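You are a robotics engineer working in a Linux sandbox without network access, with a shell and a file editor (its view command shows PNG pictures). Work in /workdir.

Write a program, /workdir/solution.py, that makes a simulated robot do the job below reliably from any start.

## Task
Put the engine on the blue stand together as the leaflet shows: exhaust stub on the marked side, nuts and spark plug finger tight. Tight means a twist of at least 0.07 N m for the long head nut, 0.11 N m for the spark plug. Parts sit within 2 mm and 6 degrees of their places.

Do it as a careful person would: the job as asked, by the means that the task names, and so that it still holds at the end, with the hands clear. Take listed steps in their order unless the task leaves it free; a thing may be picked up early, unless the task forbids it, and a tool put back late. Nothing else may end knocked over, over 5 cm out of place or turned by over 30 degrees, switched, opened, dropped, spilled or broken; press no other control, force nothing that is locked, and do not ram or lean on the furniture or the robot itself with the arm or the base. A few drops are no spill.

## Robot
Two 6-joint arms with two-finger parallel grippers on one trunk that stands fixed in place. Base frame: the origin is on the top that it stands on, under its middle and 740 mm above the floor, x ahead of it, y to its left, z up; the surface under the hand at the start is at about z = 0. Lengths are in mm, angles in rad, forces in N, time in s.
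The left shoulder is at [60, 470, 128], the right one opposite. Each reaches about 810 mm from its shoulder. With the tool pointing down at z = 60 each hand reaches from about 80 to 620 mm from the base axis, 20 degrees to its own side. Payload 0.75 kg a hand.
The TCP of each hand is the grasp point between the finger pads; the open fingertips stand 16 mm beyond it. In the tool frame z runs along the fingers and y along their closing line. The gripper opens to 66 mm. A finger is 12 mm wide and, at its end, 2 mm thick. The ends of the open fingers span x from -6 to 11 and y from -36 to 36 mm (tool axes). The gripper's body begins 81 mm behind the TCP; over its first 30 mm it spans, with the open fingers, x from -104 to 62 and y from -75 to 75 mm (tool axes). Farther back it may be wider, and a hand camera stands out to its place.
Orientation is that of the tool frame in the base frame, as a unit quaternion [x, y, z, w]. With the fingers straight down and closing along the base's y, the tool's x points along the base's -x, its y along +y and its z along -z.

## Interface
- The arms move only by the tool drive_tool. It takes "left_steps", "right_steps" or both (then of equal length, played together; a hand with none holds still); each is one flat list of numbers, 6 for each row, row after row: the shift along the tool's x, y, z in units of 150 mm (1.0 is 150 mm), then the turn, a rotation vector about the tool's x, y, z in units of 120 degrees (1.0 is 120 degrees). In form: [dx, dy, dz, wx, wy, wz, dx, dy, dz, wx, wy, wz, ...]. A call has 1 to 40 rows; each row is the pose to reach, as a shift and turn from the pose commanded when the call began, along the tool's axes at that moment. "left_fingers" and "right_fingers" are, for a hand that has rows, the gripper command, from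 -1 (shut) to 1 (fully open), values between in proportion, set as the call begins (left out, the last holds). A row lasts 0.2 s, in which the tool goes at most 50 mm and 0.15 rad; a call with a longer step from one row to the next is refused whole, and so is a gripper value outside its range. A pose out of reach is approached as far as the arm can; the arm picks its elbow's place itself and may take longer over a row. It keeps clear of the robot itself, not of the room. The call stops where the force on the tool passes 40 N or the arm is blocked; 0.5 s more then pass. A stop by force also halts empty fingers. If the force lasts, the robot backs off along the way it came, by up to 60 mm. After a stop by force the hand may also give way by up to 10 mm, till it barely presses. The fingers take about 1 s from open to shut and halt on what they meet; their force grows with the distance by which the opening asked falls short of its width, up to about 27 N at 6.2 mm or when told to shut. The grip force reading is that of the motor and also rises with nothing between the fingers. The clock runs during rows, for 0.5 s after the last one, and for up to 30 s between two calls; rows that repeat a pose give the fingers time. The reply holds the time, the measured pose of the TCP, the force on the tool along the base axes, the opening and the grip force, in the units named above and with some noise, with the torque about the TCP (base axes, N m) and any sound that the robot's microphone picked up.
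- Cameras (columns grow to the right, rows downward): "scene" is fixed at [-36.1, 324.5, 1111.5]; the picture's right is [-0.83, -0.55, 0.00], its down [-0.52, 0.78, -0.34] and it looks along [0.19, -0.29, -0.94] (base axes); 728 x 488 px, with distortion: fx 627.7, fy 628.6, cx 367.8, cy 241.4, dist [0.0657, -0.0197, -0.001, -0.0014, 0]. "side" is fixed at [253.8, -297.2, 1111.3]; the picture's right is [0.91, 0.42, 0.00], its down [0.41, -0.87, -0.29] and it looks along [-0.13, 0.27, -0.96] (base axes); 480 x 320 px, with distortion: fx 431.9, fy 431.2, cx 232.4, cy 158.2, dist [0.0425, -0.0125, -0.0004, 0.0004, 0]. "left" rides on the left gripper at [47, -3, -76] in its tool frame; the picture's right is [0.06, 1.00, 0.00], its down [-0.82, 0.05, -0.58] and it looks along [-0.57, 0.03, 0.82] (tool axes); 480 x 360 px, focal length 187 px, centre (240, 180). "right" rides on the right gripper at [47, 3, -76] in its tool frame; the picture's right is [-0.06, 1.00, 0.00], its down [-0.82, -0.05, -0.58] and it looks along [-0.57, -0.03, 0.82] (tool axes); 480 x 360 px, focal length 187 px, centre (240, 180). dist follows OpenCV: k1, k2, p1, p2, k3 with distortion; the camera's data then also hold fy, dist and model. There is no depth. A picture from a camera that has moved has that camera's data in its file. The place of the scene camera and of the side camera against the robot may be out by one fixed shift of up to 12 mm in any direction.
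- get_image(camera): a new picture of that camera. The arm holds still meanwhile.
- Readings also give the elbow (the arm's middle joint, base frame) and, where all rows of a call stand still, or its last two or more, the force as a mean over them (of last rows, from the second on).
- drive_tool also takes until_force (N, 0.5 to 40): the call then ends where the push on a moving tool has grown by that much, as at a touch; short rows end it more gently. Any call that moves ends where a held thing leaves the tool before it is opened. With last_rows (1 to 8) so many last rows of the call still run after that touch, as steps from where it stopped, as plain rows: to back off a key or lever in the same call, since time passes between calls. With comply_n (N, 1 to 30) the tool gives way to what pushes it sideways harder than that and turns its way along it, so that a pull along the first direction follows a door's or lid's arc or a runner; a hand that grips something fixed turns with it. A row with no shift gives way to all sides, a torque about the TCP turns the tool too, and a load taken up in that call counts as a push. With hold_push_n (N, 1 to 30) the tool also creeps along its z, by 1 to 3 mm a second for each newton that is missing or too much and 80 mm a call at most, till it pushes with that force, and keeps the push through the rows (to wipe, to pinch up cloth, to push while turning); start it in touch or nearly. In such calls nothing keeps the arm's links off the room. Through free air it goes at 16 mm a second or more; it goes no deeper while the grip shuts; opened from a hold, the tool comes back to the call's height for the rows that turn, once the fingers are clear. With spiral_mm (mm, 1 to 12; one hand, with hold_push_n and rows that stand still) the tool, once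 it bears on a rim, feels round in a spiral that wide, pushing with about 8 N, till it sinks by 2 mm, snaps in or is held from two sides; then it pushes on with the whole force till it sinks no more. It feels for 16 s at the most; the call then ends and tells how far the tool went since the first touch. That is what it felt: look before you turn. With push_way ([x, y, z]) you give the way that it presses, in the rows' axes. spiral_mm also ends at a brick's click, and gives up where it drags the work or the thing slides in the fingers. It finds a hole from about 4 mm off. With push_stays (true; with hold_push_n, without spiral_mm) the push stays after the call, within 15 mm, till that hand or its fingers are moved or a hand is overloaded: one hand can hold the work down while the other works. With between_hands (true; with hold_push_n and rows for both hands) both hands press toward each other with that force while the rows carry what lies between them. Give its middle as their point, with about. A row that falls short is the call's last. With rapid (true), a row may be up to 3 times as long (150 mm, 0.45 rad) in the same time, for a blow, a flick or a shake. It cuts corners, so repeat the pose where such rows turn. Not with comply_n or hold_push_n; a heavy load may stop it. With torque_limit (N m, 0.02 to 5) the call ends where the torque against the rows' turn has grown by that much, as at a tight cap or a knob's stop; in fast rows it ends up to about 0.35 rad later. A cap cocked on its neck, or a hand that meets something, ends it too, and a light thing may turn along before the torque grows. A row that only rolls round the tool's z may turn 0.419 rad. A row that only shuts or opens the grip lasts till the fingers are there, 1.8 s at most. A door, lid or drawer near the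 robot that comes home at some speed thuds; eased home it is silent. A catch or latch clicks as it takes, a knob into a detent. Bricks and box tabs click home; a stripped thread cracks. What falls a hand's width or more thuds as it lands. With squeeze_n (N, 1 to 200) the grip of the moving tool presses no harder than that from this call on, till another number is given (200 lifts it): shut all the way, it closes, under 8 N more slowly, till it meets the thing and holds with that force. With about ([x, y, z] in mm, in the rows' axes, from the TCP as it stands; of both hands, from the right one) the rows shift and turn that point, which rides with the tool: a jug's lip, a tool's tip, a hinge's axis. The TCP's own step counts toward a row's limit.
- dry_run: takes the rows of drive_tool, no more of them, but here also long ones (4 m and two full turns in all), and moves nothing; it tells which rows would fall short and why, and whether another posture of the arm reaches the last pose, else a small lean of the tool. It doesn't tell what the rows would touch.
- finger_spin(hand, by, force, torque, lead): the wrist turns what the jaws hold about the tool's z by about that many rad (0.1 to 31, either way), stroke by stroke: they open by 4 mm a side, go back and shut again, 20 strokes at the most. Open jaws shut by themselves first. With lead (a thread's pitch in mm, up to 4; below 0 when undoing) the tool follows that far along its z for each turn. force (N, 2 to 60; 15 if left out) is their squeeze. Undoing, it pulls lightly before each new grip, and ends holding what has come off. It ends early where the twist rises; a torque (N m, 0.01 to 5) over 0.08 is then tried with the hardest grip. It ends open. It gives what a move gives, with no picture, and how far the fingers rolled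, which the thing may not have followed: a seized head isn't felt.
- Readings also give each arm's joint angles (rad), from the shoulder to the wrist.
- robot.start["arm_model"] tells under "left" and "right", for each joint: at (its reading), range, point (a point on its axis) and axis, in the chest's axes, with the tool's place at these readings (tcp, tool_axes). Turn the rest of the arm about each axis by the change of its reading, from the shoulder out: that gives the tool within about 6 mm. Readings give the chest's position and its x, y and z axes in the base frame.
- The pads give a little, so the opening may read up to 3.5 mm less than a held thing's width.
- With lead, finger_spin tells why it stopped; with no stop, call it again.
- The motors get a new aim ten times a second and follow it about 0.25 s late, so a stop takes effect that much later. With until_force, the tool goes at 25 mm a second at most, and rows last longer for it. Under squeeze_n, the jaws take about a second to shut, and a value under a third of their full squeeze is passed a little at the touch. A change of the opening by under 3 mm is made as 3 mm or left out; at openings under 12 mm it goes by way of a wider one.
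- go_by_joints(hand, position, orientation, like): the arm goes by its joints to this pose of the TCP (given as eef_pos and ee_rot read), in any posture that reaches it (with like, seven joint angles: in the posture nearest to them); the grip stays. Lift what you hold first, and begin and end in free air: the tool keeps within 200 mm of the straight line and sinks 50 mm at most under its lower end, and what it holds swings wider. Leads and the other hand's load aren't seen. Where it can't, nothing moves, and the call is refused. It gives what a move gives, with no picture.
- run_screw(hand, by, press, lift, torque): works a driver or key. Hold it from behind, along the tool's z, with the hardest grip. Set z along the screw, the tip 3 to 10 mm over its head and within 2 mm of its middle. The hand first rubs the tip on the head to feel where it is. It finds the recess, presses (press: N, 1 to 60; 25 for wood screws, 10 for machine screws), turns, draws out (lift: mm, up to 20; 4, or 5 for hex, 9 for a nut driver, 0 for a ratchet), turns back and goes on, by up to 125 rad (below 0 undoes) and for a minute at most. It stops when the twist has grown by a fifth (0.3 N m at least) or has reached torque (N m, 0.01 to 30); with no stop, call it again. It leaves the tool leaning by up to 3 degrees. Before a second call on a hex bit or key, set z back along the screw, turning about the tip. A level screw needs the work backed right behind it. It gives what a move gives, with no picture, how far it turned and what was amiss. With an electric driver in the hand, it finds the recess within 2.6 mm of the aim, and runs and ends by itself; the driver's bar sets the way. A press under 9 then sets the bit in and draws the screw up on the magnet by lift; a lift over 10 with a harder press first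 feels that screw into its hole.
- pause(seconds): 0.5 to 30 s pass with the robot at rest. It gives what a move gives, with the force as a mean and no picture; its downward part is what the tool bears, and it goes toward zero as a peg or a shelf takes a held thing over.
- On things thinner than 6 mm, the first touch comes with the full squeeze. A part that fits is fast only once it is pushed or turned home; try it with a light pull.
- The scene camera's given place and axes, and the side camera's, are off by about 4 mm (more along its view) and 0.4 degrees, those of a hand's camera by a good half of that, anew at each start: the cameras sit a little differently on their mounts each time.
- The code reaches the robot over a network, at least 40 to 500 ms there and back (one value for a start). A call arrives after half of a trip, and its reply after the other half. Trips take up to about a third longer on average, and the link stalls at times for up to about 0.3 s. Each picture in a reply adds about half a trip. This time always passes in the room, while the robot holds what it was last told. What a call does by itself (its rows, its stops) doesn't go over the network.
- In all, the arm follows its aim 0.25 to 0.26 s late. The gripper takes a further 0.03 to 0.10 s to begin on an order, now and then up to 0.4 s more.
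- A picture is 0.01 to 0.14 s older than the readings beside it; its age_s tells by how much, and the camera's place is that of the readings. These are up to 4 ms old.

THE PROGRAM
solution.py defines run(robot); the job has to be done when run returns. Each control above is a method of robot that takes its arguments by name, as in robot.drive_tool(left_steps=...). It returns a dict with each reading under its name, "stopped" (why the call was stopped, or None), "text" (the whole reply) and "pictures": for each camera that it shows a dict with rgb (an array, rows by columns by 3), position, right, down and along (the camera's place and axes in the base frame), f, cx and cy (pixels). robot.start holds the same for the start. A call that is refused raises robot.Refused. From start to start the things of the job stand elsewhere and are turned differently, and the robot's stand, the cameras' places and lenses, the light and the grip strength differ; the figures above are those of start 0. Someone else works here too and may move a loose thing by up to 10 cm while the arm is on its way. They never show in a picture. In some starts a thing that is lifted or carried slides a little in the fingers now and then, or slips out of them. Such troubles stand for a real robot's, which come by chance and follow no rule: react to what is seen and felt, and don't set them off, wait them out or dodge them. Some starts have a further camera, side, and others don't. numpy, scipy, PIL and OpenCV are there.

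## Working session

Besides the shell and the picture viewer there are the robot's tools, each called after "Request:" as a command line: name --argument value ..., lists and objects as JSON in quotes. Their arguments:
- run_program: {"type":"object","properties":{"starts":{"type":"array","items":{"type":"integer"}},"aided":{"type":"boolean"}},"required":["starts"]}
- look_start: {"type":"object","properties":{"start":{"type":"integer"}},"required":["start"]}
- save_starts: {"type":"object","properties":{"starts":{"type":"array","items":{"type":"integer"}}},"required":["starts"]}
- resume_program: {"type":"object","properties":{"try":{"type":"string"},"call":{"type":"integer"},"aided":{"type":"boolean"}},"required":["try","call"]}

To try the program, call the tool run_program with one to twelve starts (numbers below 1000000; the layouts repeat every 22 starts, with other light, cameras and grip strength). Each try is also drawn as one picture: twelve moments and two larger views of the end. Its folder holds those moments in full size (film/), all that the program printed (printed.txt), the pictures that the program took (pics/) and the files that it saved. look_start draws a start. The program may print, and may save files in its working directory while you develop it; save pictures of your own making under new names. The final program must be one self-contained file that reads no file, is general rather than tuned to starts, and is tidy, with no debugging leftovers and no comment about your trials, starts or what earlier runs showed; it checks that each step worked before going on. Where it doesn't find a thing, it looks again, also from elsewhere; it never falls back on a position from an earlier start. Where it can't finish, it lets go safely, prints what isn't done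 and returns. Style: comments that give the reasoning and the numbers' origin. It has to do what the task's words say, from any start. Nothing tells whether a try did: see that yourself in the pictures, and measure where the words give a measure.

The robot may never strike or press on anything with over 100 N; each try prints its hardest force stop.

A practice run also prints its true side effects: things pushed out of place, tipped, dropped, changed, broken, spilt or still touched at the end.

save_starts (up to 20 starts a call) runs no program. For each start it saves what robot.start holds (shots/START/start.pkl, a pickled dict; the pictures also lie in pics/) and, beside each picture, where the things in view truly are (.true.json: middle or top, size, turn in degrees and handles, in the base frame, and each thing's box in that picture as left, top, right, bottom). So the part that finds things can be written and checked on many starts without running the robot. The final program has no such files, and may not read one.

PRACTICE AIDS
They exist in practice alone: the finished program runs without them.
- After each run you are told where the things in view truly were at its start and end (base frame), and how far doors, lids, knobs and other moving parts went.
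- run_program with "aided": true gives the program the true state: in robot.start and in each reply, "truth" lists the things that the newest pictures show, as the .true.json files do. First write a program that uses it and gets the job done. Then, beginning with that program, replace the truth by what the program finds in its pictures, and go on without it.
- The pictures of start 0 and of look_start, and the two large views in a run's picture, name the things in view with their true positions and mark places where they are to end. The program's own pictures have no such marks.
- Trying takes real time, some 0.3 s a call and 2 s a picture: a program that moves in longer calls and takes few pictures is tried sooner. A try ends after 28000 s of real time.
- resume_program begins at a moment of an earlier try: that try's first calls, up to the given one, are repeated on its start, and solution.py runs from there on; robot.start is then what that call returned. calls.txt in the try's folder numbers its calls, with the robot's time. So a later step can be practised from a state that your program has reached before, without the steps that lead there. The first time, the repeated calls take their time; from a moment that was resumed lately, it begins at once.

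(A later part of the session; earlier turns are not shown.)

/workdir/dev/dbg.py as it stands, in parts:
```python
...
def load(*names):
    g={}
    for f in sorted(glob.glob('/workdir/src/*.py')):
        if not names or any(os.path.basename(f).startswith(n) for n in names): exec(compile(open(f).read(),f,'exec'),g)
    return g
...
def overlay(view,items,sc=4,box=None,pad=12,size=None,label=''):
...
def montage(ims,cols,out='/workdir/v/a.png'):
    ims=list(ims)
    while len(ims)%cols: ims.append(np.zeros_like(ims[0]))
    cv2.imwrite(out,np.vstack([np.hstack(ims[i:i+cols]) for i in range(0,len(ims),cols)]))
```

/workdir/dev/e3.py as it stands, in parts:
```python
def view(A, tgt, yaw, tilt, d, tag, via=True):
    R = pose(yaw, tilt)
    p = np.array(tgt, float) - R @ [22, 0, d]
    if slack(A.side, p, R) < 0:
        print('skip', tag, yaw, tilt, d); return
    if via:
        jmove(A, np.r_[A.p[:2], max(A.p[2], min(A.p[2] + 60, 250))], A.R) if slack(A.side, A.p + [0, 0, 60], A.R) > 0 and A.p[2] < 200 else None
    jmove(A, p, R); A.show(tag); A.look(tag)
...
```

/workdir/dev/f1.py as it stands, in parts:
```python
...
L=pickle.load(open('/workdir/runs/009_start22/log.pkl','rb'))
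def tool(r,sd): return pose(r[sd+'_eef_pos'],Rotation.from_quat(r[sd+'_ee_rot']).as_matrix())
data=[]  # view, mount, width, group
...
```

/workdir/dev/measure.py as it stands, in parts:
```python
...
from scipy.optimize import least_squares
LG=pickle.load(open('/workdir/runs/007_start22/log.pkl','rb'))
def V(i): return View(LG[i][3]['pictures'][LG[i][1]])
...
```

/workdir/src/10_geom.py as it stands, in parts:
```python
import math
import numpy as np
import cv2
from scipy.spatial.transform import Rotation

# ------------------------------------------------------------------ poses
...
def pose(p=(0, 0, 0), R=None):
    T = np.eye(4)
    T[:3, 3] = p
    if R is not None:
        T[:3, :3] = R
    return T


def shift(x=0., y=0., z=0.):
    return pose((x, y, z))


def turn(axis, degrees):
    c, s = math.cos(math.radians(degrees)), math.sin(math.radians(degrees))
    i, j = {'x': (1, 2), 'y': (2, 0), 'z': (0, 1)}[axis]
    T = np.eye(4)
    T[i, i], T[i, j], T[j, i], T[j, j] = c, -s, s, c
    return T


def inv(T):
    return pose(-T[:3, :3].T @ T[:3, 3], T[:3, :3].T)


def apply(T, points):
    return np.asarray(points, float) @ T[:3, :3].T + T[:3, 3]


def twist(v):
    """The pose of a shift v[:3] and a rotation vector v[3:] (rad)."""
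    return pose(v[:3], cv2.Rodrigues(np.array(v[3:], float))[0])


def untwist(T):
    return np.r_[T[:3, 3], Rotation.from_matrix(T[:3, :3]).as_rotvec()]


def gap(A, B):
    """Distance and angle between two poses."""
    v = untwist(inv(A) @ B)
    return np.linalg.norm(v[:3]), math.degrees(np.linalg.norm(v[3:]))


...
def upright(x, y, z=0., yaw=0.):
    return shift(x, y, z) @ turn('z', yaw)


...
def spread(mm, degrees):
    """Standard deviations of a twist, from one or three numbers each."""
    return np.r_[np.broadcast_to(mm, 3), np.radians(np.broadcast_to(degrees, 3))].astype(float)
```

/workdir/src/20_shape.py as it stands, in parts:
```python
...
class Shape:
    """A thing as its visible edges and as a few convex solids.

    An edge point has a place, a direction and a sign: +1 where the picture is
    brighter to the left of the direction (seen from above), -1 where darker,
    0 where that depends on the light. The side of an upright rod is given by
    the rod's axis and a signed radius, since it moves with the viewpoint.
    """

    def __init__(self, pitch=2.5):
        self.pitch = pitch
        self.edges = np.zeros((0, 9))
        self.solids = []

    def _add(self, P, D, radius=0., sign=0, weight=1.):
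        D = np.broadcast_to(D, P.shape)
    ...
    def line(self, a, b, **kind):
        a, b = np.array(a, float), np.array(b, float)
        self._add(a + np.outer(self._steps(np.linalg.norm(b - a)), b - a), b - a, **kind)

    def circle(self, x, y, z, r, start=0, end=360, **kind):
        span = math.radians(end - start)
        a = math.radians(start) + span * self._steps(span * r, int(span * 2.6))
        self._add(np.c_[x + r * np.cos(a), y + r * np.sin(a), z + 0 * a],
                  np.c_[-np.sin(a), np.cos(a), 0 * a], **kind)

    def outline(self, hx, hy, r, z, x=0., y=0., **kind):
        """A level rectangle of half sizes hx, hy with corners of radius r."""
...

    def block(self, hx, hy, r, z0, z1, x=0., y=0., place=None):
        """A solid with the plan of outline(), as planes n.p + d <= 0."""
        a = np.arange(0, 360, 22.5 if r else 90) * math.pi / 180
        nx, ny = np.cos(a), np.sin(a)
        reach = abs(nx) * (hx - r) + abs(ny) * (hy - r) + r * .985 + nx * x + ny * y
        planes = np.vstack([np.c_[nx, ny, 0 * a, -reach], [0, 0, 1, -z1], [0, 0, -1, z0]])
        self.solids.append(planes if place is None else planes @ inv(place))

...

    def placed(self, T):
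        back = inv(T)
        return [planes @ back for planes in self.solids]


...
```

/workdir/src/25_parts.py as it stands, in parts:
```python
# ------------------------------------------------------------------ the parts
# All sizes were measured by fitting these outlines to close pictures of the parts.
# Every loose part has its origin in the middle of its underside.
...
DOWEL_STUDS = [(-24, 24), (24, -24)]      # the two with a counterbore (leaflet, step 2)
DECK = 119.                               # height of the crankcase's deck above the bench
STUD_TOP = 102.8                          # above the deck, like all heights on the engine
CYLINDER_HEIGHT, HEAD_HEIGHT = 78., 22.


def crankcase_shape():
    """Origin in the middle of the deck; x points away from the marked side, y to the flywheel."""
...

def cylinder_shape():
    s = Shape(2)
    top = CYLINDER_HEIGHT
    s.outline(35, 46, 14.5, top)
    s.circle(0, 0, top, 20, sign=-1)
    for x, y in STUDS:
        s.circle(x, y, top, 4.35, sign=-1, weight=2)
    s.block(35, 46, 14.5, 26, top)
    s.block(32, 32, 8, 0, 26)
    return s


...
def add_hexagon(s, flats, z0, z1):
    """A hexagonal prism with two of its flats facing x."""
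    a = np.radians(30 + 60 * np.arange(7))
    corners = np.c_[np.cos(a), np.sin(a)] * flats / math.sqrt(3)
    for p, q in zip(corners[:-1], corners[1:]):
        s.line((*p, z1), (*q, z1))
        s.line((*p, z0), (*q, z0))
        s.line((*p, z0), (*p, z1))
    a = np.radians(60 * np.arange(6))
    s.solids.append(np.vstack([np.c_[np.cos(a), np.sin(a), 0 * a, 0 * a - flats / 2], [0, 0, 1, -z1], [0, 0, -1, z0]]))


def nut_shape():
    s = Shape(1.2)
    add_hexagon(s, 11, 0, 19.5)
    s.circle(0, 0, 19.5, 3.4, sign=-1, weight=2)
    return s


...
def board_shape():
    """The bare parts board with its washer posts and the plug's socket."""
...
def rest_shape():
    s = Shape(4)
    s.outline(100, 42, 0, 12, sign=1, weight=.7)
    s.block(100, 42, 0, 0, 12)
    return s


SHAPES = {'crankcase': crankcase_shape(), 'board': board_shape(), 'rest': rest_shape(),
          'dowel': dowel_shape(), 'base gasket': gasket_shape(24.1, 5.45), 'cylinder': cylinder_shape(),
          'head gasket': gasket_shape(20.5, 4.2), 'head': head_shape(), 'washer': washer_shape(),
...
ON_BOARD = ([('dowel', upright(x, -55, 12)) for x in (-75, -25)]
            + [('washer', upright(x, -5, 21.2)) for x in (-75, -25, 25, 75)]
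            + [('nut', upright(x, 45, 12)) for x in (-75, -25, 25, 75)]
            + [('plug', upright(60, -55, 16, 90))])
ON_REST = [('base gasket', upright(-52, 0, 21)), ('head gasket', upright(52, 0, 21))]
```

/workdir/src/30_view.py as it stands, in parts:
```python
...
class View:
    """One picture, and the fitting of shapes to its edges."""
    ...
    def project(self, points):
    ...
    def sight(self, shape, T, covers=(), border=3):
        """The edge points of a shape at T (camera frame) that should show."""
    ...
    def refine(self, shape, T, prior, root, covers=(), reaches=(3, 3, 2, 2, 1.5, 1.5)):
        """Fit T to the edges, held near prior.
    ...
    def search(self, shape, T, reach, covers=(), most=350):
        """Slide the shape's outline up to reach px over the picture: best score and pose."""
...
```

View /workdir/v/a.png

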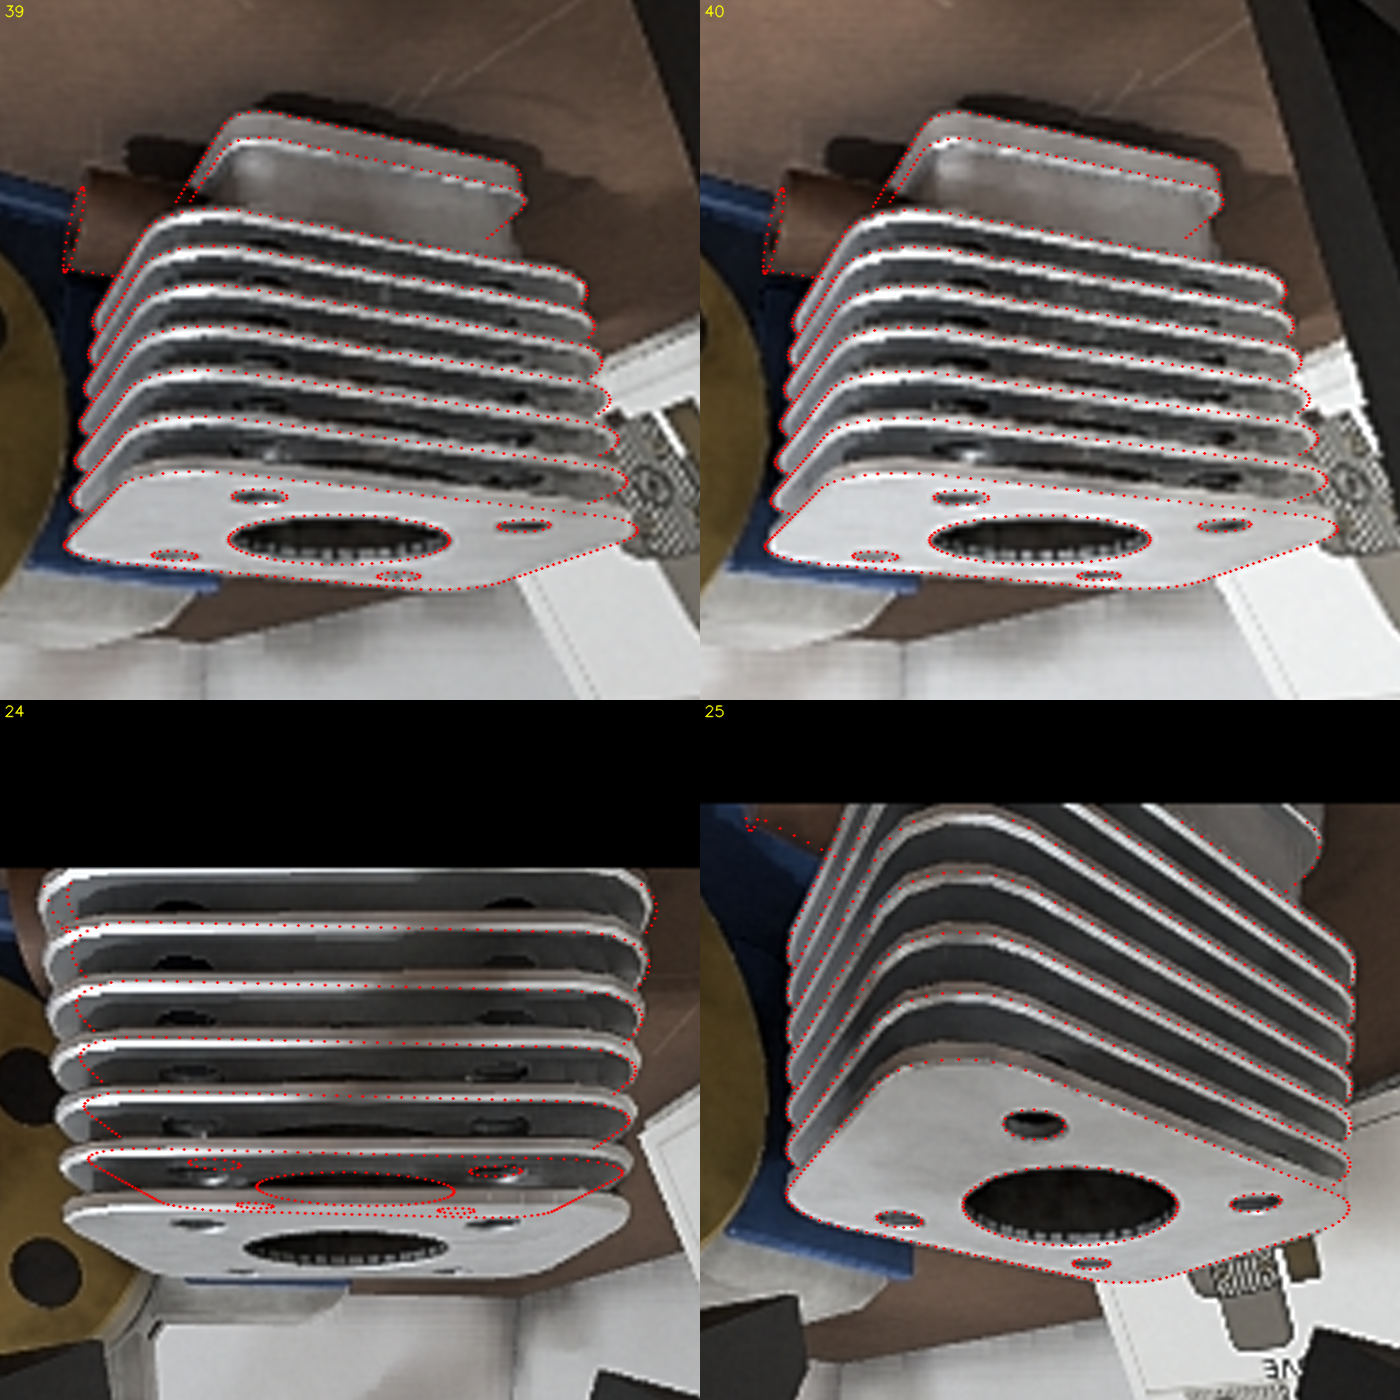

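```bash
cd /workdir; python3 - <<'E'
import re
p='src/10_geom.py'; s=open(p).read()
s=s.replace("from scipy.spatial.transform import Rotation\n","from scipy.spatial import ConvexHull\nfrom scipy.spatial.transform import Rotation\n")
open(p,'w').write(s)
p='src/20_shape.py'; s=open(p).read()
s=s.replace('''    """A thing as its visible edges and as a few convex solids.
''','''    """A thing as its visible edges, a few convex solids, and points on their skin.
''')
s=s.replace("        self.solids = []\n","        self.solids = []\n        self.skin = np.zeros((0, 3))\n")
old=s[s.index("    def block("):s.index("    def placed(")]
new='''    def block(self, hx, hy, r, z0, z1, x=0., y=0., place=np.eye(4)):
        """A solid with the plan of outline(), as planes n.p + d <= 0."""
        a = np.radians(np.arange(0, 360, 22.5 if r else 90))
        nx, ny = np.cos(a), np.sin(a)
        reach = abs(nx) * (hx - r) + abs(ny) * (hy - r) + r * .985 + nx * x + ny * y
        planes = np.vstack([np.c_[nx, ny, 0 * a, -reach], [0, 0, 1, -z1], [0, 0, -1, z0]])
        self.solids.append(planes @ inv(place))
        corners = [(x + sx * (hx - r) + r * c, y + sy * (hy - r) + r * s)
                   for sx, sy in ((1, 1), (-1, 1), (-1, -1), (1, -1)) for c, s in ((sx, 0), (0, sy))]
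        posts = [np.linspace((*c, z0), (*c, z1), 2 + int((z1 - z0) / 15)) for c in set(corners)]
        self.skin = np.vstack([self.skin, apply(place, np.vstack(posts))])

    def hull(self, corners):
        """A convex solid from its corners."""
        corners = np.array(corners, float)
        hull = ConvexHull(corners)
        self.solids.append(np.unique(hull.equations.round(4), axis=0))
        seams = {tuple(sorted(face[[k, k - 1]])) for face in hull.simplices for k in range(3)}
        points = [np.linspace(corners[i], corners[j], 2 + int(math.dist(corners[i], corners[j]) / 15)) for i, j in seams]
        self.skin = np.vstack([self.skin, np.unique(np.vstack(points).round(1), axis=0)])

    def join(self, other, T=np.eye(4)):
        e = other.edges.copy()
        e[:, :3], e[:, 3:6] = apply(T, e[:, :3]), e[:, 3:6] @ T[:3, :3].T
        self.edges = np.vstack([self.edges, e])
        self.solids += other.placed(T)
        self.skin = np.vstack([self.skin, apply(T, other.skin)])
        return self

'''
s=s.replace(old,new)
s+='''

def stacked(solids):
    """Solids as one array, filled up with copies of their first planes."""
    most = max(map(len, solids))
    return np.array([np.vstack([p, np.repeat(p[:1], most - len(p), 0)]) for p in solids], np.float32)


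def distance(points, solids):
    """From the nearest point to the nearest of the stacked solids; never overrated, below 0 inside."""
    if not len(points) or not len(solids):
        return math.inf
    return float((solids @ np.c_[points, np.ones(len(points))].T.astype(np.float32)).max(1).min())
'''
open(p,'w').write(s)

p='src/25_parts.py'; s=open(p).read()
s=s.replace('''    s.block(35, 46, 14.5, 26, top)
    s.block(32, 32, 8, 0, 26)
    return s
''','''    # The fins repeat every 7 mm and would match at the wrong level, so only the flange is drawn below.
    s.block(35, 46, 14.5, 33, top)
    s.outline(33, 33, 8, SPIGOT, weight=.5)
    s.block(33, 33, 8, SPIGOT, SPIGOT + 6)
    s.block(28, 28, 8, SPIGOT, 33)
    s.block(23, 23, 23, 0, SPIGOT)
    s.block(9.5, 9.5, 9.5, 28, 56, place=STUB)
    return s
''')
s=s.replace("CYLINDER_HEIGHT, HEAD_HEIGHT = 78., 22.\n","""CYLINDER_HEIGHT, HEAD_HEIGHT = 78., 22.
SPIGOT = 11.                              # the cylinder's collar below its flange sinks into the crankcase
STUB = shift(0, 0, 25) @ turn('x', 90)    # the exhaust stub's axis (z) in the cylinder
""")
old=s[s.index("    a = np.radians(60 * np.arange(6))"):s.index("def nut_shape")]
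s=s.replace(old,"    s.hull([(*p, z) for p in corners[:6] for z in (z0, z1)])\n\n\n")
s=s.replace('''SHAPES = {'crankcase': crankcase_shape(), 'board': board_shape(), 'rest': rest_shape(),
''','''def leaflet_shape():
    """A tent of card that faces its own -y."""
    s = Shape(8)
    face = [(-210, -96.5, 0), (210, -96.5, 0), (210, 0, 265), (-210, 0, 265)]
    for k, weight in enumerate((2, 1, .3, 1)):
        s.line(face[k], face[(k + 1) % 4], sign=1, weight=weight)
    s.hull(face + [(-210, 96.5, 0), (210, 96.5, 0)])
    return s


def gripper_shape(width):
    """In the tool frame. The fingers' edges were fitted to the hand cameras' pictures at many widths."""
    s = Shape(2.5)
    for side in (1, -1):
        def at(points):
            return [(x, side * (y + width / 2), z) for x, y, z in points]
        for a, b in (((8.9, -.1, 16.1), (.3, -.1, 16)), ((-1.5, 0, 14.4), (-22.6, 5.9, -43.6)),
                     ((8.7, 2.3, 16), (16.2, 18.2, -21))):
            s.line(*at((a, b)))
        waist = [(-14.4, 3.7, -21), (15.5, 3.7, -21), (16, 17.8, -21), (-14.4, 17.8, -21)]
        s.hull(at([(10.1, 0, 16), (-.9, 0, 16), (8.7, 2, 16), (-.9, 2, 16)] + waist))
        s.hull(at(waist + [(x, y, z) for x, z in ((27, -45), (-24, -50), (22, -81), (-22, -81)) for y in (6.5, 24)]))
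    s.block(24, 75, 0, -112, -81)                     # rail
    s.block(32, 32, 0, -230, -112)                    # motor and wrist
    s.hull([(x, y, z) for x, z in ((-24, -115), (-24, -150), (-105, -100), (-105, -125), (-75, -150)) for y in (-23, 23)])  # bracket
    s.hull([(x, y, z) for x, z in ((47, -77.5), (62, -74), (62, -105), (24, -105), (24, -90)) for y in (-14, 14)])      # camera
    return s


def robot_shape():
    """The mast and the arms' feet, in the base frame."""
    s = Shape()
    s.block(48, 48, 48, 0, 60)
    s.block(24, 24, 24, 60, 900)
    for y in (470, -470):
        s.block(105, 105, 70, 0, 25, 60, y)
        s.block(55, 55, 40, 25, 175, 60, y)
    return s


SHAPES = {'crankcase': crankcase_shape(), 'board': board_shape(), 'rest': rest_shape(), 'leaflet': leaflet_shape(),
''')
open(p,'w').write(s)
E
cat > src/40_arm.py <<'E'


# ------------------------------------------------------------------ the arms
# Link sizes and joint ranges are those of robot.start["arm_model"].

SIDES = {'left': -1, 'right': 1}
DOWN = turn('y', 180)
UPPER_ARM, FOREARM, HAND = math.hypot(60, 300), 300., 200.
ELBOW_BEND = math.degrees(math.atan2(60, 300))
# The robot won't swing an arm past 76.3 degrees toward its mast. The other limits leave room for the
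# lead against friction and keep off the stretched elbow and the straight wrist.
LOWEST = np.array([-60, -95, 22, -170, 10, -173])
HIGHEST = np.array([75.6, 66, 174, 170, 124.5, 173])


def links(side, q):
    """Elbow and tool frames at the joint angles q."""
    s = SIDES[side]
    elbow = shift(60, -470 * s, 128) @ turn('z', s * q[0]) @ turn('y', q[1]) @ shift(60, 0, 300) @ turn('y', q[2] - 90)
    wrist = elbow @ shift(FOREARM) @ turn('x', s * q[3]) @ turn('y', q[4]) @ turn('x', s * q[5])
    return elbow, wrist @ shift(HAND) @ turn('y', 90)


def joints(side, T):
    """The joint angles for a tool pose, elbow up; out of reach they give a stretched elbow."""
    s = SIDES[side]
    w = T[:3, 3] - HAND * T[:3, 2] - (60, -470 * s, 128)
    bend = math.acos(np.clip((w @ w - UPPER_ARM ** 2 - FOREARM ** 2) / (2 * UPPER_ARM * FOREARM), -1, 1))
    rise = math.atan2(math.hypot(w[0], w[1]), w[2]) - math.atan2(FOREARM * math.sin(bend), UPPER_ARM + FOREARM * math.cos(bend))
    swing, rise, bend = np.degrees([math.atan2(w[1], w[0]), rise, bend])
    M = (turn('z', swing) @ turn('y', rise + bend - 90)).T[:3, :3] @ (T @ turn('y', -90))[:3, :3]
    wrist = np.degrees([s * math.atan2(M[1, 0], -M[2, 0]), math.acos(np.clip(M[0, 0], -1, 1)), s * math.atan2(M[0, 1], M[0, 2])])
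    return np.r_[s * swing, rise - ELBOW_BEND, bend + ELBOW_BEND, wrist]


def slack(q):
    """Degrees to the nearest limit."""
    return float(min((q - LOWEST).min(), (HIGHEST - q).min()))


def paced(side, path, mm=34., degrees=5.7):
    """A path of joint angles cut into rows of even length, without its start."""
    path = np.vstack([np.linspace(a, b, 2 + int(abs(b - a).max() / 3), endpoint=False) for a, b in zip(path, path[1:])] + [path[-1]])
    tools = [links(side, q)[1] for q in path]
    rows = np.cumsum([0] + [max(np.divide(gap(a, b), (mm, degrees))) + 1e-9 for a, b in zip(tools, tools[1:])])
    marks = np.linspace(0, rows[-1], 1 + math.ceil(rows[-1]))[1:]
    return np.stack([np.interp(marks, rows, joint) for joint in path.T], 1)


class Arm:
    """One arm as its motors know it.

    A joint comes to rest at its aim, plus a sag, less its friction in the way
    that it last moved. Both are learned from each move and added to the aim.
    """

    def __init__(self, robot, side):
        self.robot, self.side = robot, side
        self.read(robot.start)
        # First guesses (degrees), from stepping each joint to and fro in free air.
        self.sag = np.array([0, .7, .5, 0, 0, 0])
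        self.friction = np.array([.37, .5, .34, .29, .29, .25])
        self.doubt = np.tile(np.diag([.2, .1]) ** 2, (6, 1, 1))
        self.aim = self.q - self.sag

    def read(self, reply):
        def get(name):
            return reply[self.side + '_' + name]
        self.reply, self.stopped = reply, reply['stopped']
        self.q = joints(self.side, pose(get('eef_pos'), Rotation.from_quat(get('ee_rot')).as_matrix()))
        self.width, self.force = get('grip_width'), np.array(get('contact_force'))

    def send(self, aims, **options):
        """Drive through the aims, 20 rows a call so that no turn nears half a circle."""
        for k in range(0, len(aims), 20):
            back = inv(links(self.side, self.aim)[1])
            rows = [untwist(back @ links(self.side, a)[1]) / spread(150, 120) for a in aims[k:k + 20]]
            self.read(self.robot.drive_tool(**{self.side + '_steps': np.ravel(rows).tolist()}, **options))
            self.aim = self.q.copy() if self.stopped else aims[k:k + 20][-1]
            if self.stopped:
                return False
        return True

    def drive(self, rows, dwell=1, free=True, **options):
        """Follow rows of joint readings; free says that nothing is expected to hold the arm back."""
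        start = self.q
        way = np.clip(np.diff(np.vstack([start, rows]), axis=0) * len(rows) / .1, -1, 1)
        aims = rows - self.sag + self.friction * way
        # The last aim lies amid the friction, where a joint neither creeps nor presses.
        done = self.send(np.vstack([aims] + [aims[-1]] * dwell + [rows[-1] - self.sag]), **options)
        if done and free:
            self.learn(rows[-1], way[-1], abs(rows[-1] - start).max())
        return done

    def learn(self, goal, way, travel):
        """A Kalman step for each joint that slid; sticking scatters it by about 0.1 degrees."""
        self.doubt[:, 0, 0] += .02 ** 2 + min(.15, .005 * travel) ** 2
        for j in np.flatnonzero(abs(way) == 1):
            h = np.array([1, -way[j]])
            gain = self.doubt[j] @ h / (h @ self.doubt[j] @ h + .1 ** 2)
            step = gain * np.clip(self.q[j] - goal[j], -1, 1)
            self.sag[j] += step[0]
            self.friction[j] = np.clip(self.friction[j] + step[1], .05, 1)
            self.doubt[j] -= np.outer(gain, h @ self.doubt[j])

    def fingers(self, width, squeeze=200.):
        """The command runs from -1 (shut) to 1 (66 mm)."""
        self.send([self.aim], **{self.side + '_fingers': float(np.clip(width / 33 - 1, -1, 1))}, squeeze_n=squeeze)
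E
cat > src/50_world.py <<'E'


# ------------------------------------------------------------------ what is where

# The hand cameras in the tool frame: the mean of their given places over many pictures.
MOUNTS = {'left': twist([47.2, -2.8, -75.85, -.4896, -.4626, 1.4591]),
          'right': twist([47.2, 2.8, -75.85, -.4684, -.4975, 1.5748])}
# How far the joints stray from reading + offset (degrees): what a fit of many hand pictures leaves over.
PLAY = np.array([.06, .08, .08, .15, .15, .15])


def kind(name):
    return name.rstrip(' 0123456789')


class World:
    """One Kalman filter over all that is uncertain, fed with pictures.

    The readings miss the hand by several degrees, but by nearly constant
    offsets of the joints. So the filter holds these offsets, a small play that
    changes as the arm moves, the cameras' mounts, and the pose of each thing
    on what carries it: the bench, another thing or a hand.
    """

    def __init__(self, arms):
        self.arms = arms
        self.parent, self.value, self.slot = {}, {}, {}
        self.cov = np.zeros((0, 0))
        self.last_q = {side: arm.q for side, arm in arms.items()}
        for side in arms:
            self.put(side + ' offset', None, np.zeros(6), [.6, .6, .6, 2.6, 2.6, 2.6])
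            self.put(side + ' play', None, np.zeros(6), PLAY)
            self.put(side + ' camera', side, MOUNTS[side], spread((1.2, 1.2, 4), .25))

    def put(self, name, parent, value, sigma):
        """Start an estimate anew."""
        if name not in self.slot:
            self.slot[name] = slice(len(self.cov), len(self.cov) + 6)
            self.cov = np.pad(self.cov, (0, 6))
        self.parent[name], self.value[name] = parent, value
        self.cov[self.slot[name]] = self.cov[:, self.slot[name]] = 0
        self.loosen(name, sigma)

    def loosen(self, name, sigma):
        self.cov[self.slot[name], self.slot[name]] += np.diag(np.square(sigma))

    def hand_over(self, name, parent, sigma):
        self.put(name, parent, inv(self.where(parent)) @ self.where(name), sigma)

    def forget(self, name):
        self.parent[name] = None

    def follow(self):
        """The play is renewed within about 15 degrees of a joint's travel."""
        for side, arm in self.arms.items():
            keep, s = math.exp(-.02 - abs(arm.q - self.last_q[side]).max() / 15), self.slot[side + ' play']
            self.value[side + ' play'] = self.value[side + ' play'] * keep
            self.cov[s] *= keep
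            self.cov[:, s] *= keep
            self.loosen(side + ' play', PLAY * math.sqrt(1 - keep ** 2))
            self.last_q[side] = arm.q

    def error(self, side):
        return self.value[side + ' offset'] + self.value[side + ' play']

    def where(self, name):
        if name == 'bench':
            return np.eye(4)
        if name in SIDES:
            return links(name, self.arms[name].q + self.error(name))[1]
        return self.where(self.parent[name]) @ self.value[name]

    def reading_for(self, side, T):
        """What the joints read when the tool truly is at T."""
        return joints(side, T) - self.error(side)

    def chain(self, name):
        if name in SIDES:
            return [name + ' offset', name + ' play']
        return [] if name == 'bench' else [name] + self.chain(self.parent[name])

    def things(self):
        return [name for name, parent in self.parent.items() if parent and kind(name) in SHAPES]

    def carried_by(self, name):
        return [n for n in self.things() if self.parent[n] == name]

    def shape(self, name, others=()):
        """The shape of a thing or gripper in its own frame, with some others joined to it."""
        own = gripper_shape(self.arms[name].width) if name in SIDES else SHAPES[kind(name)]
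        whole = Shape().join(own)
        for other in others:
            whole.join(SHAPES[kind(other)], inv(self.where(name)) @ self.where(other))
        return whole

    def covers(self, camera, skip):
        """The solids that may hide something, in the camera's frame."""
        back = inv(self.where(camera))
        solids = robot_shape().placed(back)
        for name in set(self.things() + list(SIDES)) - set(skip):
            own = self.shape(name)
            own.solids = own.solids[:-1] if camera == name + ' camera' else own.solids
            solids += own.placed(back @ self.where(name))
        return solids

    def nudge(self, name, step):
        old = self.value[name]
        self.value[name] = old + step if old.ndim == 1 else old @ twist(step)
        return old

    def expect(self, camera, name):
        """A thing's pose in a camera, and its derivative by the filter's state."""
        T = inv(self.where(camera)) @ self.where(name)
        H = np.zeros((6, len(self.cov)))
        for key in set(self.chain(camera)) ^ set(self.chain(name)):
            for k, step in enumerate(np.eye(6) * 1e-5):
                old = self.nudge(key, step)
                H[:, self.slot[key].start + k] = untwist(inv(T) @ inv(self.where(camera)) @ self.where(name)) / 1e-5
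                self.value[key] = old
        return T, H

    def see(self, view, camera, name, others=(), least=.4):
        """Look for a thing (as one with others) where it should be, and take in what shows.

        Gives the share of its edges that were found; under least, nothing is taken in.
        """
        shape, covers = self.shape(name, others), self.covers(camera, [name, *others])
        prior, H = self.expect(camera, name)
        # The last term stands for the errors of the shape itself, which more pictures don't remove.
        cov = H @ self.cov @ H.T + np.diag(spread(.1, .1) ** 2)
        T, share, info = view.find(shape, prior, cov, covers)
        if share >= least:
            gain = self.cov @ H.T @ np.linalg.inv(cov)
            step = gain @ untwist(inv(prior) @ T)
            for key, s in self.slot.items():
                self.nudge(key, step[s])
            self.cov -= gain @ (cov - np.linalg.inv(info)) @ gain.T
            self.cov = (self.cov + self.cov.T) / 2
        return share


class Room:
    """The room for one arm to move in, as the world is believed to be now."""

    def __init__(self, world, side, width, skip=(), laden=True):
        self.world, self.side = world, side
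        self.hand = gripper_shape(width)
        held = world.carried_by(side)
        self.hand = Shape().join(self.hand)
        for name in held if laden else ():
            self.hand.join(SHAPES[kind(name)], world.value[name])
        self.hand_solids = stacked(self.hand.solids)
        scene = robot_shape()
        for name in set(world.things() + list(SIDES)) - {side, *held, *skip}:
            scene.join(world.shape(name), world.where(name))
        self.solids, self.skin = stacked(scene.solids), scene.skin

    def around(self, T):
        """Clearance of the gripper, and what it holds, at the true tool pose T."""
        middle = apply(T, (0, 0, -80))
        solids = self.solids[(self.solids @ np.r_[middle, 1]).max(1) < 200]
        near = self.skin[np.linalg.norm(self.skin - middle, axis=1) < 200]
        own = apply(T, self.hand.skin)
        return min(own[:, 2].min(), distance(own, solids), distance(apply(inv(T), near), self.hand_solids))

    def at(self, q):
        """Clearance of hand and forearm (30 mm thick from its axis) at joint readings q."""
        elbow, tool = links(self.side, q + self.world.error(self.side))
        forearm = apply(elbow, np.linspace((0, 0, 0), (FOREARM, 0, 0), 10))
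        return min(self.around(tool), distance(forearm, self.solids) - 30)

    def route(self, a, b, margin=22.):
        """Rows from a to b that keep the margin (near the ends, what can be had there), or None.

        Straight lines in joint angles never pass a limit. Detours lift the arm at shoulder or elbow.
        """
        ends = [(links(self.side, q)[1], self.at(q)) for q in (a, b)]

        def clear(path):
            for q in paced(self.side, path, 14, 5):
                T = links(self.side, q)[1]
                if self.at(q) < min([margin] + [.6 * room - .5 + .1 * gap(T, end)[0] for end, room in ends]):
                    return False
            return True

        def lifted(q, mm):
            up = joints(self.side, shift(0, 0, mm) @ links(self.side, q)[1])
            return np.clip(up if slack(up) > 0 else q - np.array([0, mm / 8, 0, 0, 0, 0]), LOWEST, HIGHEST)

        chance = np.random.default_rng(0)
        paths = [[a, b]] + [[a, lifted(a, i), lifted(b, j), b] for i in (0, 40, 100, 180, 280) for j in (0, 40, 100, 180, 280)]
        for _ in range(150):
            up, down = lifted(a, chance.uniform(0, 150)), lifted(b, chance.uniform(0, 150))
            between = (up + down) / 2 + chance.normal((-10, -10, -10, 0, 0, 0), (15, 15, 15, 15, 15, 40))
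            paths.append([a, up, np.clip(between, LOWEST, HIGHEST), down, b])
        paths.sort(key=lambda path: np.abs(np.diff(path, axis=0) * (2, 2, 2, 1, 1, 1)).max(1).sum())
        return next((paced(self.side, path) for path in paths if clear(path)), None)
E
python3 - <<'E'
p='/workdir/src/30_view.py'; s=open(p).read()
s+='''
    def find(self, shape, prior, cov, covers):
        """As refine(), but first searching as far as cov lets the shape stray in the picture."""
        root = np.linalg.cholesky(np.linalg.inv(cov)).T
        P, uv = self.sight(shape, prior, covers, border=-30)[:2]
        if len(P) < 8:
            return prior, 0., root.T @ root
        ways = np.linalg.inv(root)
        moves = np.stack([self.project(apply(prior @ twist(way * 1e-3), P)) - uv for way in ways.T], 2) / 1e-3
        stray = math.sqrt((moves ** 2).sum() / len(P) / 2)
        starts = [prior]
        if stray > 1.2:
            # search() covers slides; the two strongest other changes of the outline are tried in steps of 1.5 px.
            warps = (moves - moves.mean(0)).reshape(-1, 6) / math.sqrt(len(P))
            _, sizes, axes = np.linalg.svd(warps, full_matrices=False)
            counts = np.minimum(4, np.round(2.2 * sizes[:2] / 1.5)).astype(int)
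            tries = [self.search(shape, prior @ twist(ways @ (a * axes[0] + b * axes[1])), int(min(60, 3 + 3 * stray)), covers)
                     for a, b in itertools.product(*(np.arange(-n, n + 1) * 2.2 / max(n, 1) for n in counts))]
            starts += [T for _, T in sorted(tries, key=lambda t: -t[0])[:3]]
        reaches = (4, 3, 3, 2, 2, 1.5, 1.5) if stray > 1.2 else (3, 2, 2, 1.5, 1.5)
        fits = [self.refine(shape, T, prior, root, covers, reaches) for T in starts]
        # A fit that lies many standard deviations off has to be that much clearer to count.
        fits = [(T, share - .003 * np.sum((root @ untwist(inv(prior) @ T)) ** 2), info) for T, share, info in fits]
        return max(fits, key=lambda fit: fit[1])
'''
open(p,'w').write(s)
p='/workdir/src/10_geom.py'; s=open(p).read()
s=s.replace("import math\n","import functools\nimport itertools\nimport math\n")
open(p,'w').write(s)
p='/workdir/src/25_parts.py'; s=open(p).read()
s=s.replace("def gripper_shape(width):","@functools.lru_cache(maxsize=None)\ndef gripper_shape(width):")
open(p,'w').write(s)
E
cat > dev/t1.py <<'E'
from dbg import *
globals().update(load('1','2','3','4','5'))
import time
np.set_printoptions(suppress=True,linewidth=200,precision=2)
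LG=pickle.load(open('/workdir/runs/007_start22/log.pkl','rb'))
class R: start=pickle.load(open('/workdir/shots/22/start.pkl','rb'))
arms={s:Arm(R,s) for s in SIDES}; W=World(arms)
for s in SIDES:
    print(arms[s].q, gap(links(s,arms[s].q)[1],pose(R.start[s+'_eef_pos'],Rotation.from_quat(R.start[s+'_ee_rot']).as_matrix())))
    print(W.see(View(R.start['pictures'][s]),s+' camera',s), untwist(inv(MOUNTS[s])@W.value[s+' camera'])/spread(1,1), W.value[s+' camera'][:3,3]-MOUNTS[s][:3,3])
sg=spread((10,10,.5),(.2,.2,2))
W.put('crankcase','bench',upright(205,14,119,1),spread((10,10,1),(.2,.2,2))); W.put('board','bench',upright(128,-215,0,-71),sg)
W.put('cylinder','bench',upright(288,130,0,-78),sg); W.put('head','bench',upright(212,370,0,-97),sg); W.put('rest','bench',upright(97,195,0,-101),sg)
for k,(n,T) in enumerate(ON_BOARD): W.put(f'{n} {k}','board',T,spread(.3,1))
for n,T in ON_REST: W.put(n,'rest',T,spread((1,1,.2),(.3,.3,1.5)))
ims=[]
for name,ids in(('crankcase',[2,3,4,5,6,7]),('board',[8,9,10,12,13,14,15]),('crankcase',[16,17,18,19,20,21]),('cylinder',[23,24,25,26]),('head',[27,28,29,30,31]),('rest',[32,33,34,35])):
    for i in ids:
        sd=LG[i][1]; arms[sd].read(LG[i][2]); W.follow(); v=View(LG[i][3]['pictures'][sd]); t=time.time()
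        a=W.where(sd); b=W.where(name); f=W.see(v,sd+' camera',sd)
        sh=W.see(v,sd+' camera',name,W.carried_by(name)); d=untwist(inv(inv(a)@b)@inv(W.where(sd))@W.where(name))/spread(1,1)
        print(i,name,'%.2f %.2f'%(f,sh),d,W.value[sd+' offset'],W.where(name)[:3,3],'%.1fs'%(time.time()-t))
        if i in(2,9,16,24,28,33): ims.append(overlay(v,[(W.shape(n,W.carried_by(n)),inv(W.where(sd+' camera'))@W.where(n),W.covers(sd+' camera',[n]+W.carried_by(n))) for n in(name,sd)],sc=1.5,box=(0,0,480,360)))
montage(ims,2)
t=time.time(); r=Room(W,'left',66); print(time.time()-t,r.solids.shape,r.skin.shape,r.hand.skin.shape); t=time.time(); print(r.at(arms['left'].q),time.time()-t)
t=time.time(); p=r.route(arms['left'].q,W.reading_for('left',shift(200,20,260)@DOWN)); print(len(p),time.time()-t)
E
cd dev; python3 t1.py
```

```text
[  0.4  -17.04  83.33  -0.25 114.75   0.18] (np.float64(1.2710574864626038e-13), 3.2229635308230576e-15)
0.8649490104110702 [-0.1   1.07  6.44 -0.05  0.06  0.01] [-4.58  0.17  4.65]
[ 35.51 -12.94  78.2    0.1  115.66  35.44] (np.float64(1.3923737144427707e-13), 1.0120032814376781e-14)
-0.0020153946310891685 [0. 0. 0. 0. 0. 0.] [0. 0. 0.]
2 crankcase 0.71 0.82 [-18.71  23.61  -2.57   2.92   1.03   1.43] [-0.33 -0.58 -0.34 -2.11  3.27  0.7 ] [195.33  16.17 118.72] 2.4s
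3 crankcase 0.73 0.74 [ 0.19  4.61  1.25  0.37 -0.58  0.08] [-0.05 -0.85  0.31 -2.35  2.56  2.21] [194.06  19.22 117.89] 0.7s
4 crankcase 0.80 0.64 [-1.73  5.59  5.18  0.84 -0.42  0.46] [ 0.13 -1.23  1.27 -2.62  1.36  3.14] [194.43  20.53 117.01] 0.7s
5 crankcase 0.70 0.67 [-3.84 -0.93  0.32 -0.07  0.25  0.3 ] [-0.03 -0.99  0.98 -2.64  1.28  3.29] [196.01  21.2  117.05] 0.4s
6 crankcase 0.73 0.67 [-3.46 -2.67 -0.19 -0.19  0.29  0.49] [-0.29 -1.11  1.13 -2.72  1.12  3.49] [197.97  19.89 116.9 ] 0.4s
7 crankcase 0.63 0.69 [ 4.98  1.   -0.11  0.19 -0.45 -0.38] [-0.15 -0.96  0.99 -2.53  1.16  3.47] [197.31  21.   116.69] 0.4s
8 board 0.71 0.32 [-0.03  0.02  0.01  0.    0.   -0.  ] [-0.15 -0.96  1.   -2.53  1.16  3.47] [ 128. -215.    0.] 2.6s
9 board 0.66 0.59 [ -0.57 -12.97  -6.18  -0.55  -0.45  -1.06] [-0.2  -0.74  0.28 -2.69  1.29  3.65] [ 118.46 -213.     -1.41] 2.7s
10 board 0.69 0.23 [-0.02  0.01 -0.    0.    0.    0.  ] [-0.2  -0.73  0.28 -2.69  1.29  3.64] [ 118.48 -212.99   -1.41] 1.2s
12 board 0.72 0.24 [-0.04  0.02  0.01  0.    0.01  0.01] [-0.2  -0.73  0.28 -2.69  1.29  3.65] [ 118.5  -212.97   -1.42] 0.8s
13 board 0.73 0.21 [-0.03  0.03 -0.    0.    0.01  0.  ] [-0.2  -0.73  0.28 -2.69  1.29  3.65] [ 118.52 -212.96   -1.42] 0.7s
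14 board 0.73 0.18 [-0.03  0.02 -0.    0.    0.01  0.  ] [-0.2  -0.73  0.28 -2.7   1.29  3.65] [ 118.54 -212.94   -1.43] 1.2s
15 board 0.60 0.54 [ 4.08 -3.67 -1.5  -0.42 -0.51  0.13] [-0.38 -0.73  0.14 -2.69  1.36  3.73] [ 118.28 -214.92   -1.68] 0.7s
16 crankcase 0.93 0.78 [-0.3   0.82 -4.51  0.04  0.45  4.49] [ 0.31 -0.18 -0.53  0.52  0.81 -3.65] [197.26  24.   119.18] 2.0s
17 crankcase 0.93 0.75 [-0.41 -1.01 -0.96 -0.02 -0.03 -0.06] [ 0.29 -0.28 -0.47  0.54  0.8  -3.55] [196.91  23.69 119.02] 0.6s
18 crankcase 0.98 0.64 [-2.71 -2.78  0.94 -0.25  0.06 -0.68] [ 0.26 -0.52  0.07  0.7   0.1  -3.57] [196.7   22.94 118.22] 0.5s
19 crankcase 0.89 0.71 [ 0.03 -1.29  0.96 -0.38 -0.14 -0.02] [ 0.33 -0.51  0.07  0.55  0.1  -3.31] [196.33  22.73 118.08] 0.5s
20 crankcase 0.92 0.74 [0.42 0.75 1.07 0.01 0.04 0.09] [ 0.39 -0.42  0.01  0.53  0.04 -3.25] [196.27  22.22 118.09] 0.5s
21 crankcase 0.91 0.77 [ 0.06 -0.78  1.36 -0.22  0.02 -0.03] [ 0.38 -0.26 -0.16  0.5   0.08 -3.28] [196.78  21.59 118.09] 0.6s
23 cylinder 0.90 0.92 [-5.49 -5.27 -0.02  0.13  0.09 -1.92] [ 0.37 -0.26 -0.16  0.53  0.09 -3.28] [281.58 134.12   0.03] 1.2s
24 cylinder 0.92 0.79 [ 0.77  0.6   1.03  0.19 -0.23  0.01] [ 0.4  -0.29 -0.09  0.51  0.02 -3.21] [281.62 134.08   0.06] 0.3s
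25 cylinder 0.91 0.84 [-1.12  2.83  0.04  0.22  0.11  0.33] [ 0.44 -0.26 -0.15  0.44 -0.09 -3.16] [282.51 134.12   0.07] 0.4s
26 cylinder 0.95 0.86 [-0.28  0.65  0.09  0.12  0.08  0.  ] [ 0.44 -0.26 -0.15  0.46 -0.1  -3.16] [282.63 134.12   0.08] 0.3s
27 head 0.95 0.84 [-4.8  -6.6   0.66  0.03  0.04 -1.33] [ 0.43 -0.27 -0.12  0.47 -0.11 -3.17] [205.79 375.62   0.34] 2.3s
28 head 0.93 0.84 [-0.96  0.73 -0.03  0.09  0.16 -0.03] [ 0.42 -0.26 -0.13  0.49 -0.11 -3.18] [206.31 375.91   0.33] 0.8s
29 head 0.81 0.85 [ 1.16  0.37  0.39  0.11 -0.11 -0.04] [ 0.41 -0.2  -0.19  0.47 -0.12 -3.19] [206.73 375.4    0.45] 0.8s
30 head 0.89 0.84 [ 0.34  0.16  0.62  0.05 -0.07 -0.02] [ 0.4  -0.15 -0.24  0.46 -0.12 -3.2 ] [207.07 375.28   0.55] 0.7s
31 head 0.82 0.86 [-0.2   0.71  0.31  0.05  0.04 -0.06] [ 0.4  -0.14 -0.26  0.49 -0.12 -3.19] [207.27 375.14   0.61] 0.7s
32 rest 0.94 0.83 [ -5.   -10.01  -0.02   0.02  -0.    -0.08] [ 0.4  -0.13 -0.26  0.49 -0.12 -3.19] [ 88.17 201.77  -0.  ] 1.6s
33 rest 0.90 0.81 [ 0.56  0.47  0.4   0.04 -0.04  0.21] [ 0.4  -0.12 -0.26  0.48 -0.12 -3.18] [ 88.35 201.54   0.1 ] 0.5s
34 rest 0.93 0.80 [-0.59  0.26  0.41  0.03  0.14 -0.01] [ 0.39 -0.11 -0.28  0.49 -0.13 -3.19] [ 88.56 201.44   0.18] 0.6s
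35 rest 0.86 0.82 [ 0.44  0.63  0.03  0.13 -0.08  0.08] [ 0.4  -0.11 -0.27  0.48 -0.13 -3.18] [ 88.68 201.36   0.18] 0.5s
0.008994817733764648 (72, 18, 4) (1741, 3) (389, 3)
22.192726135253906 0.0007565021514892578
39 0.17262721061706543
```

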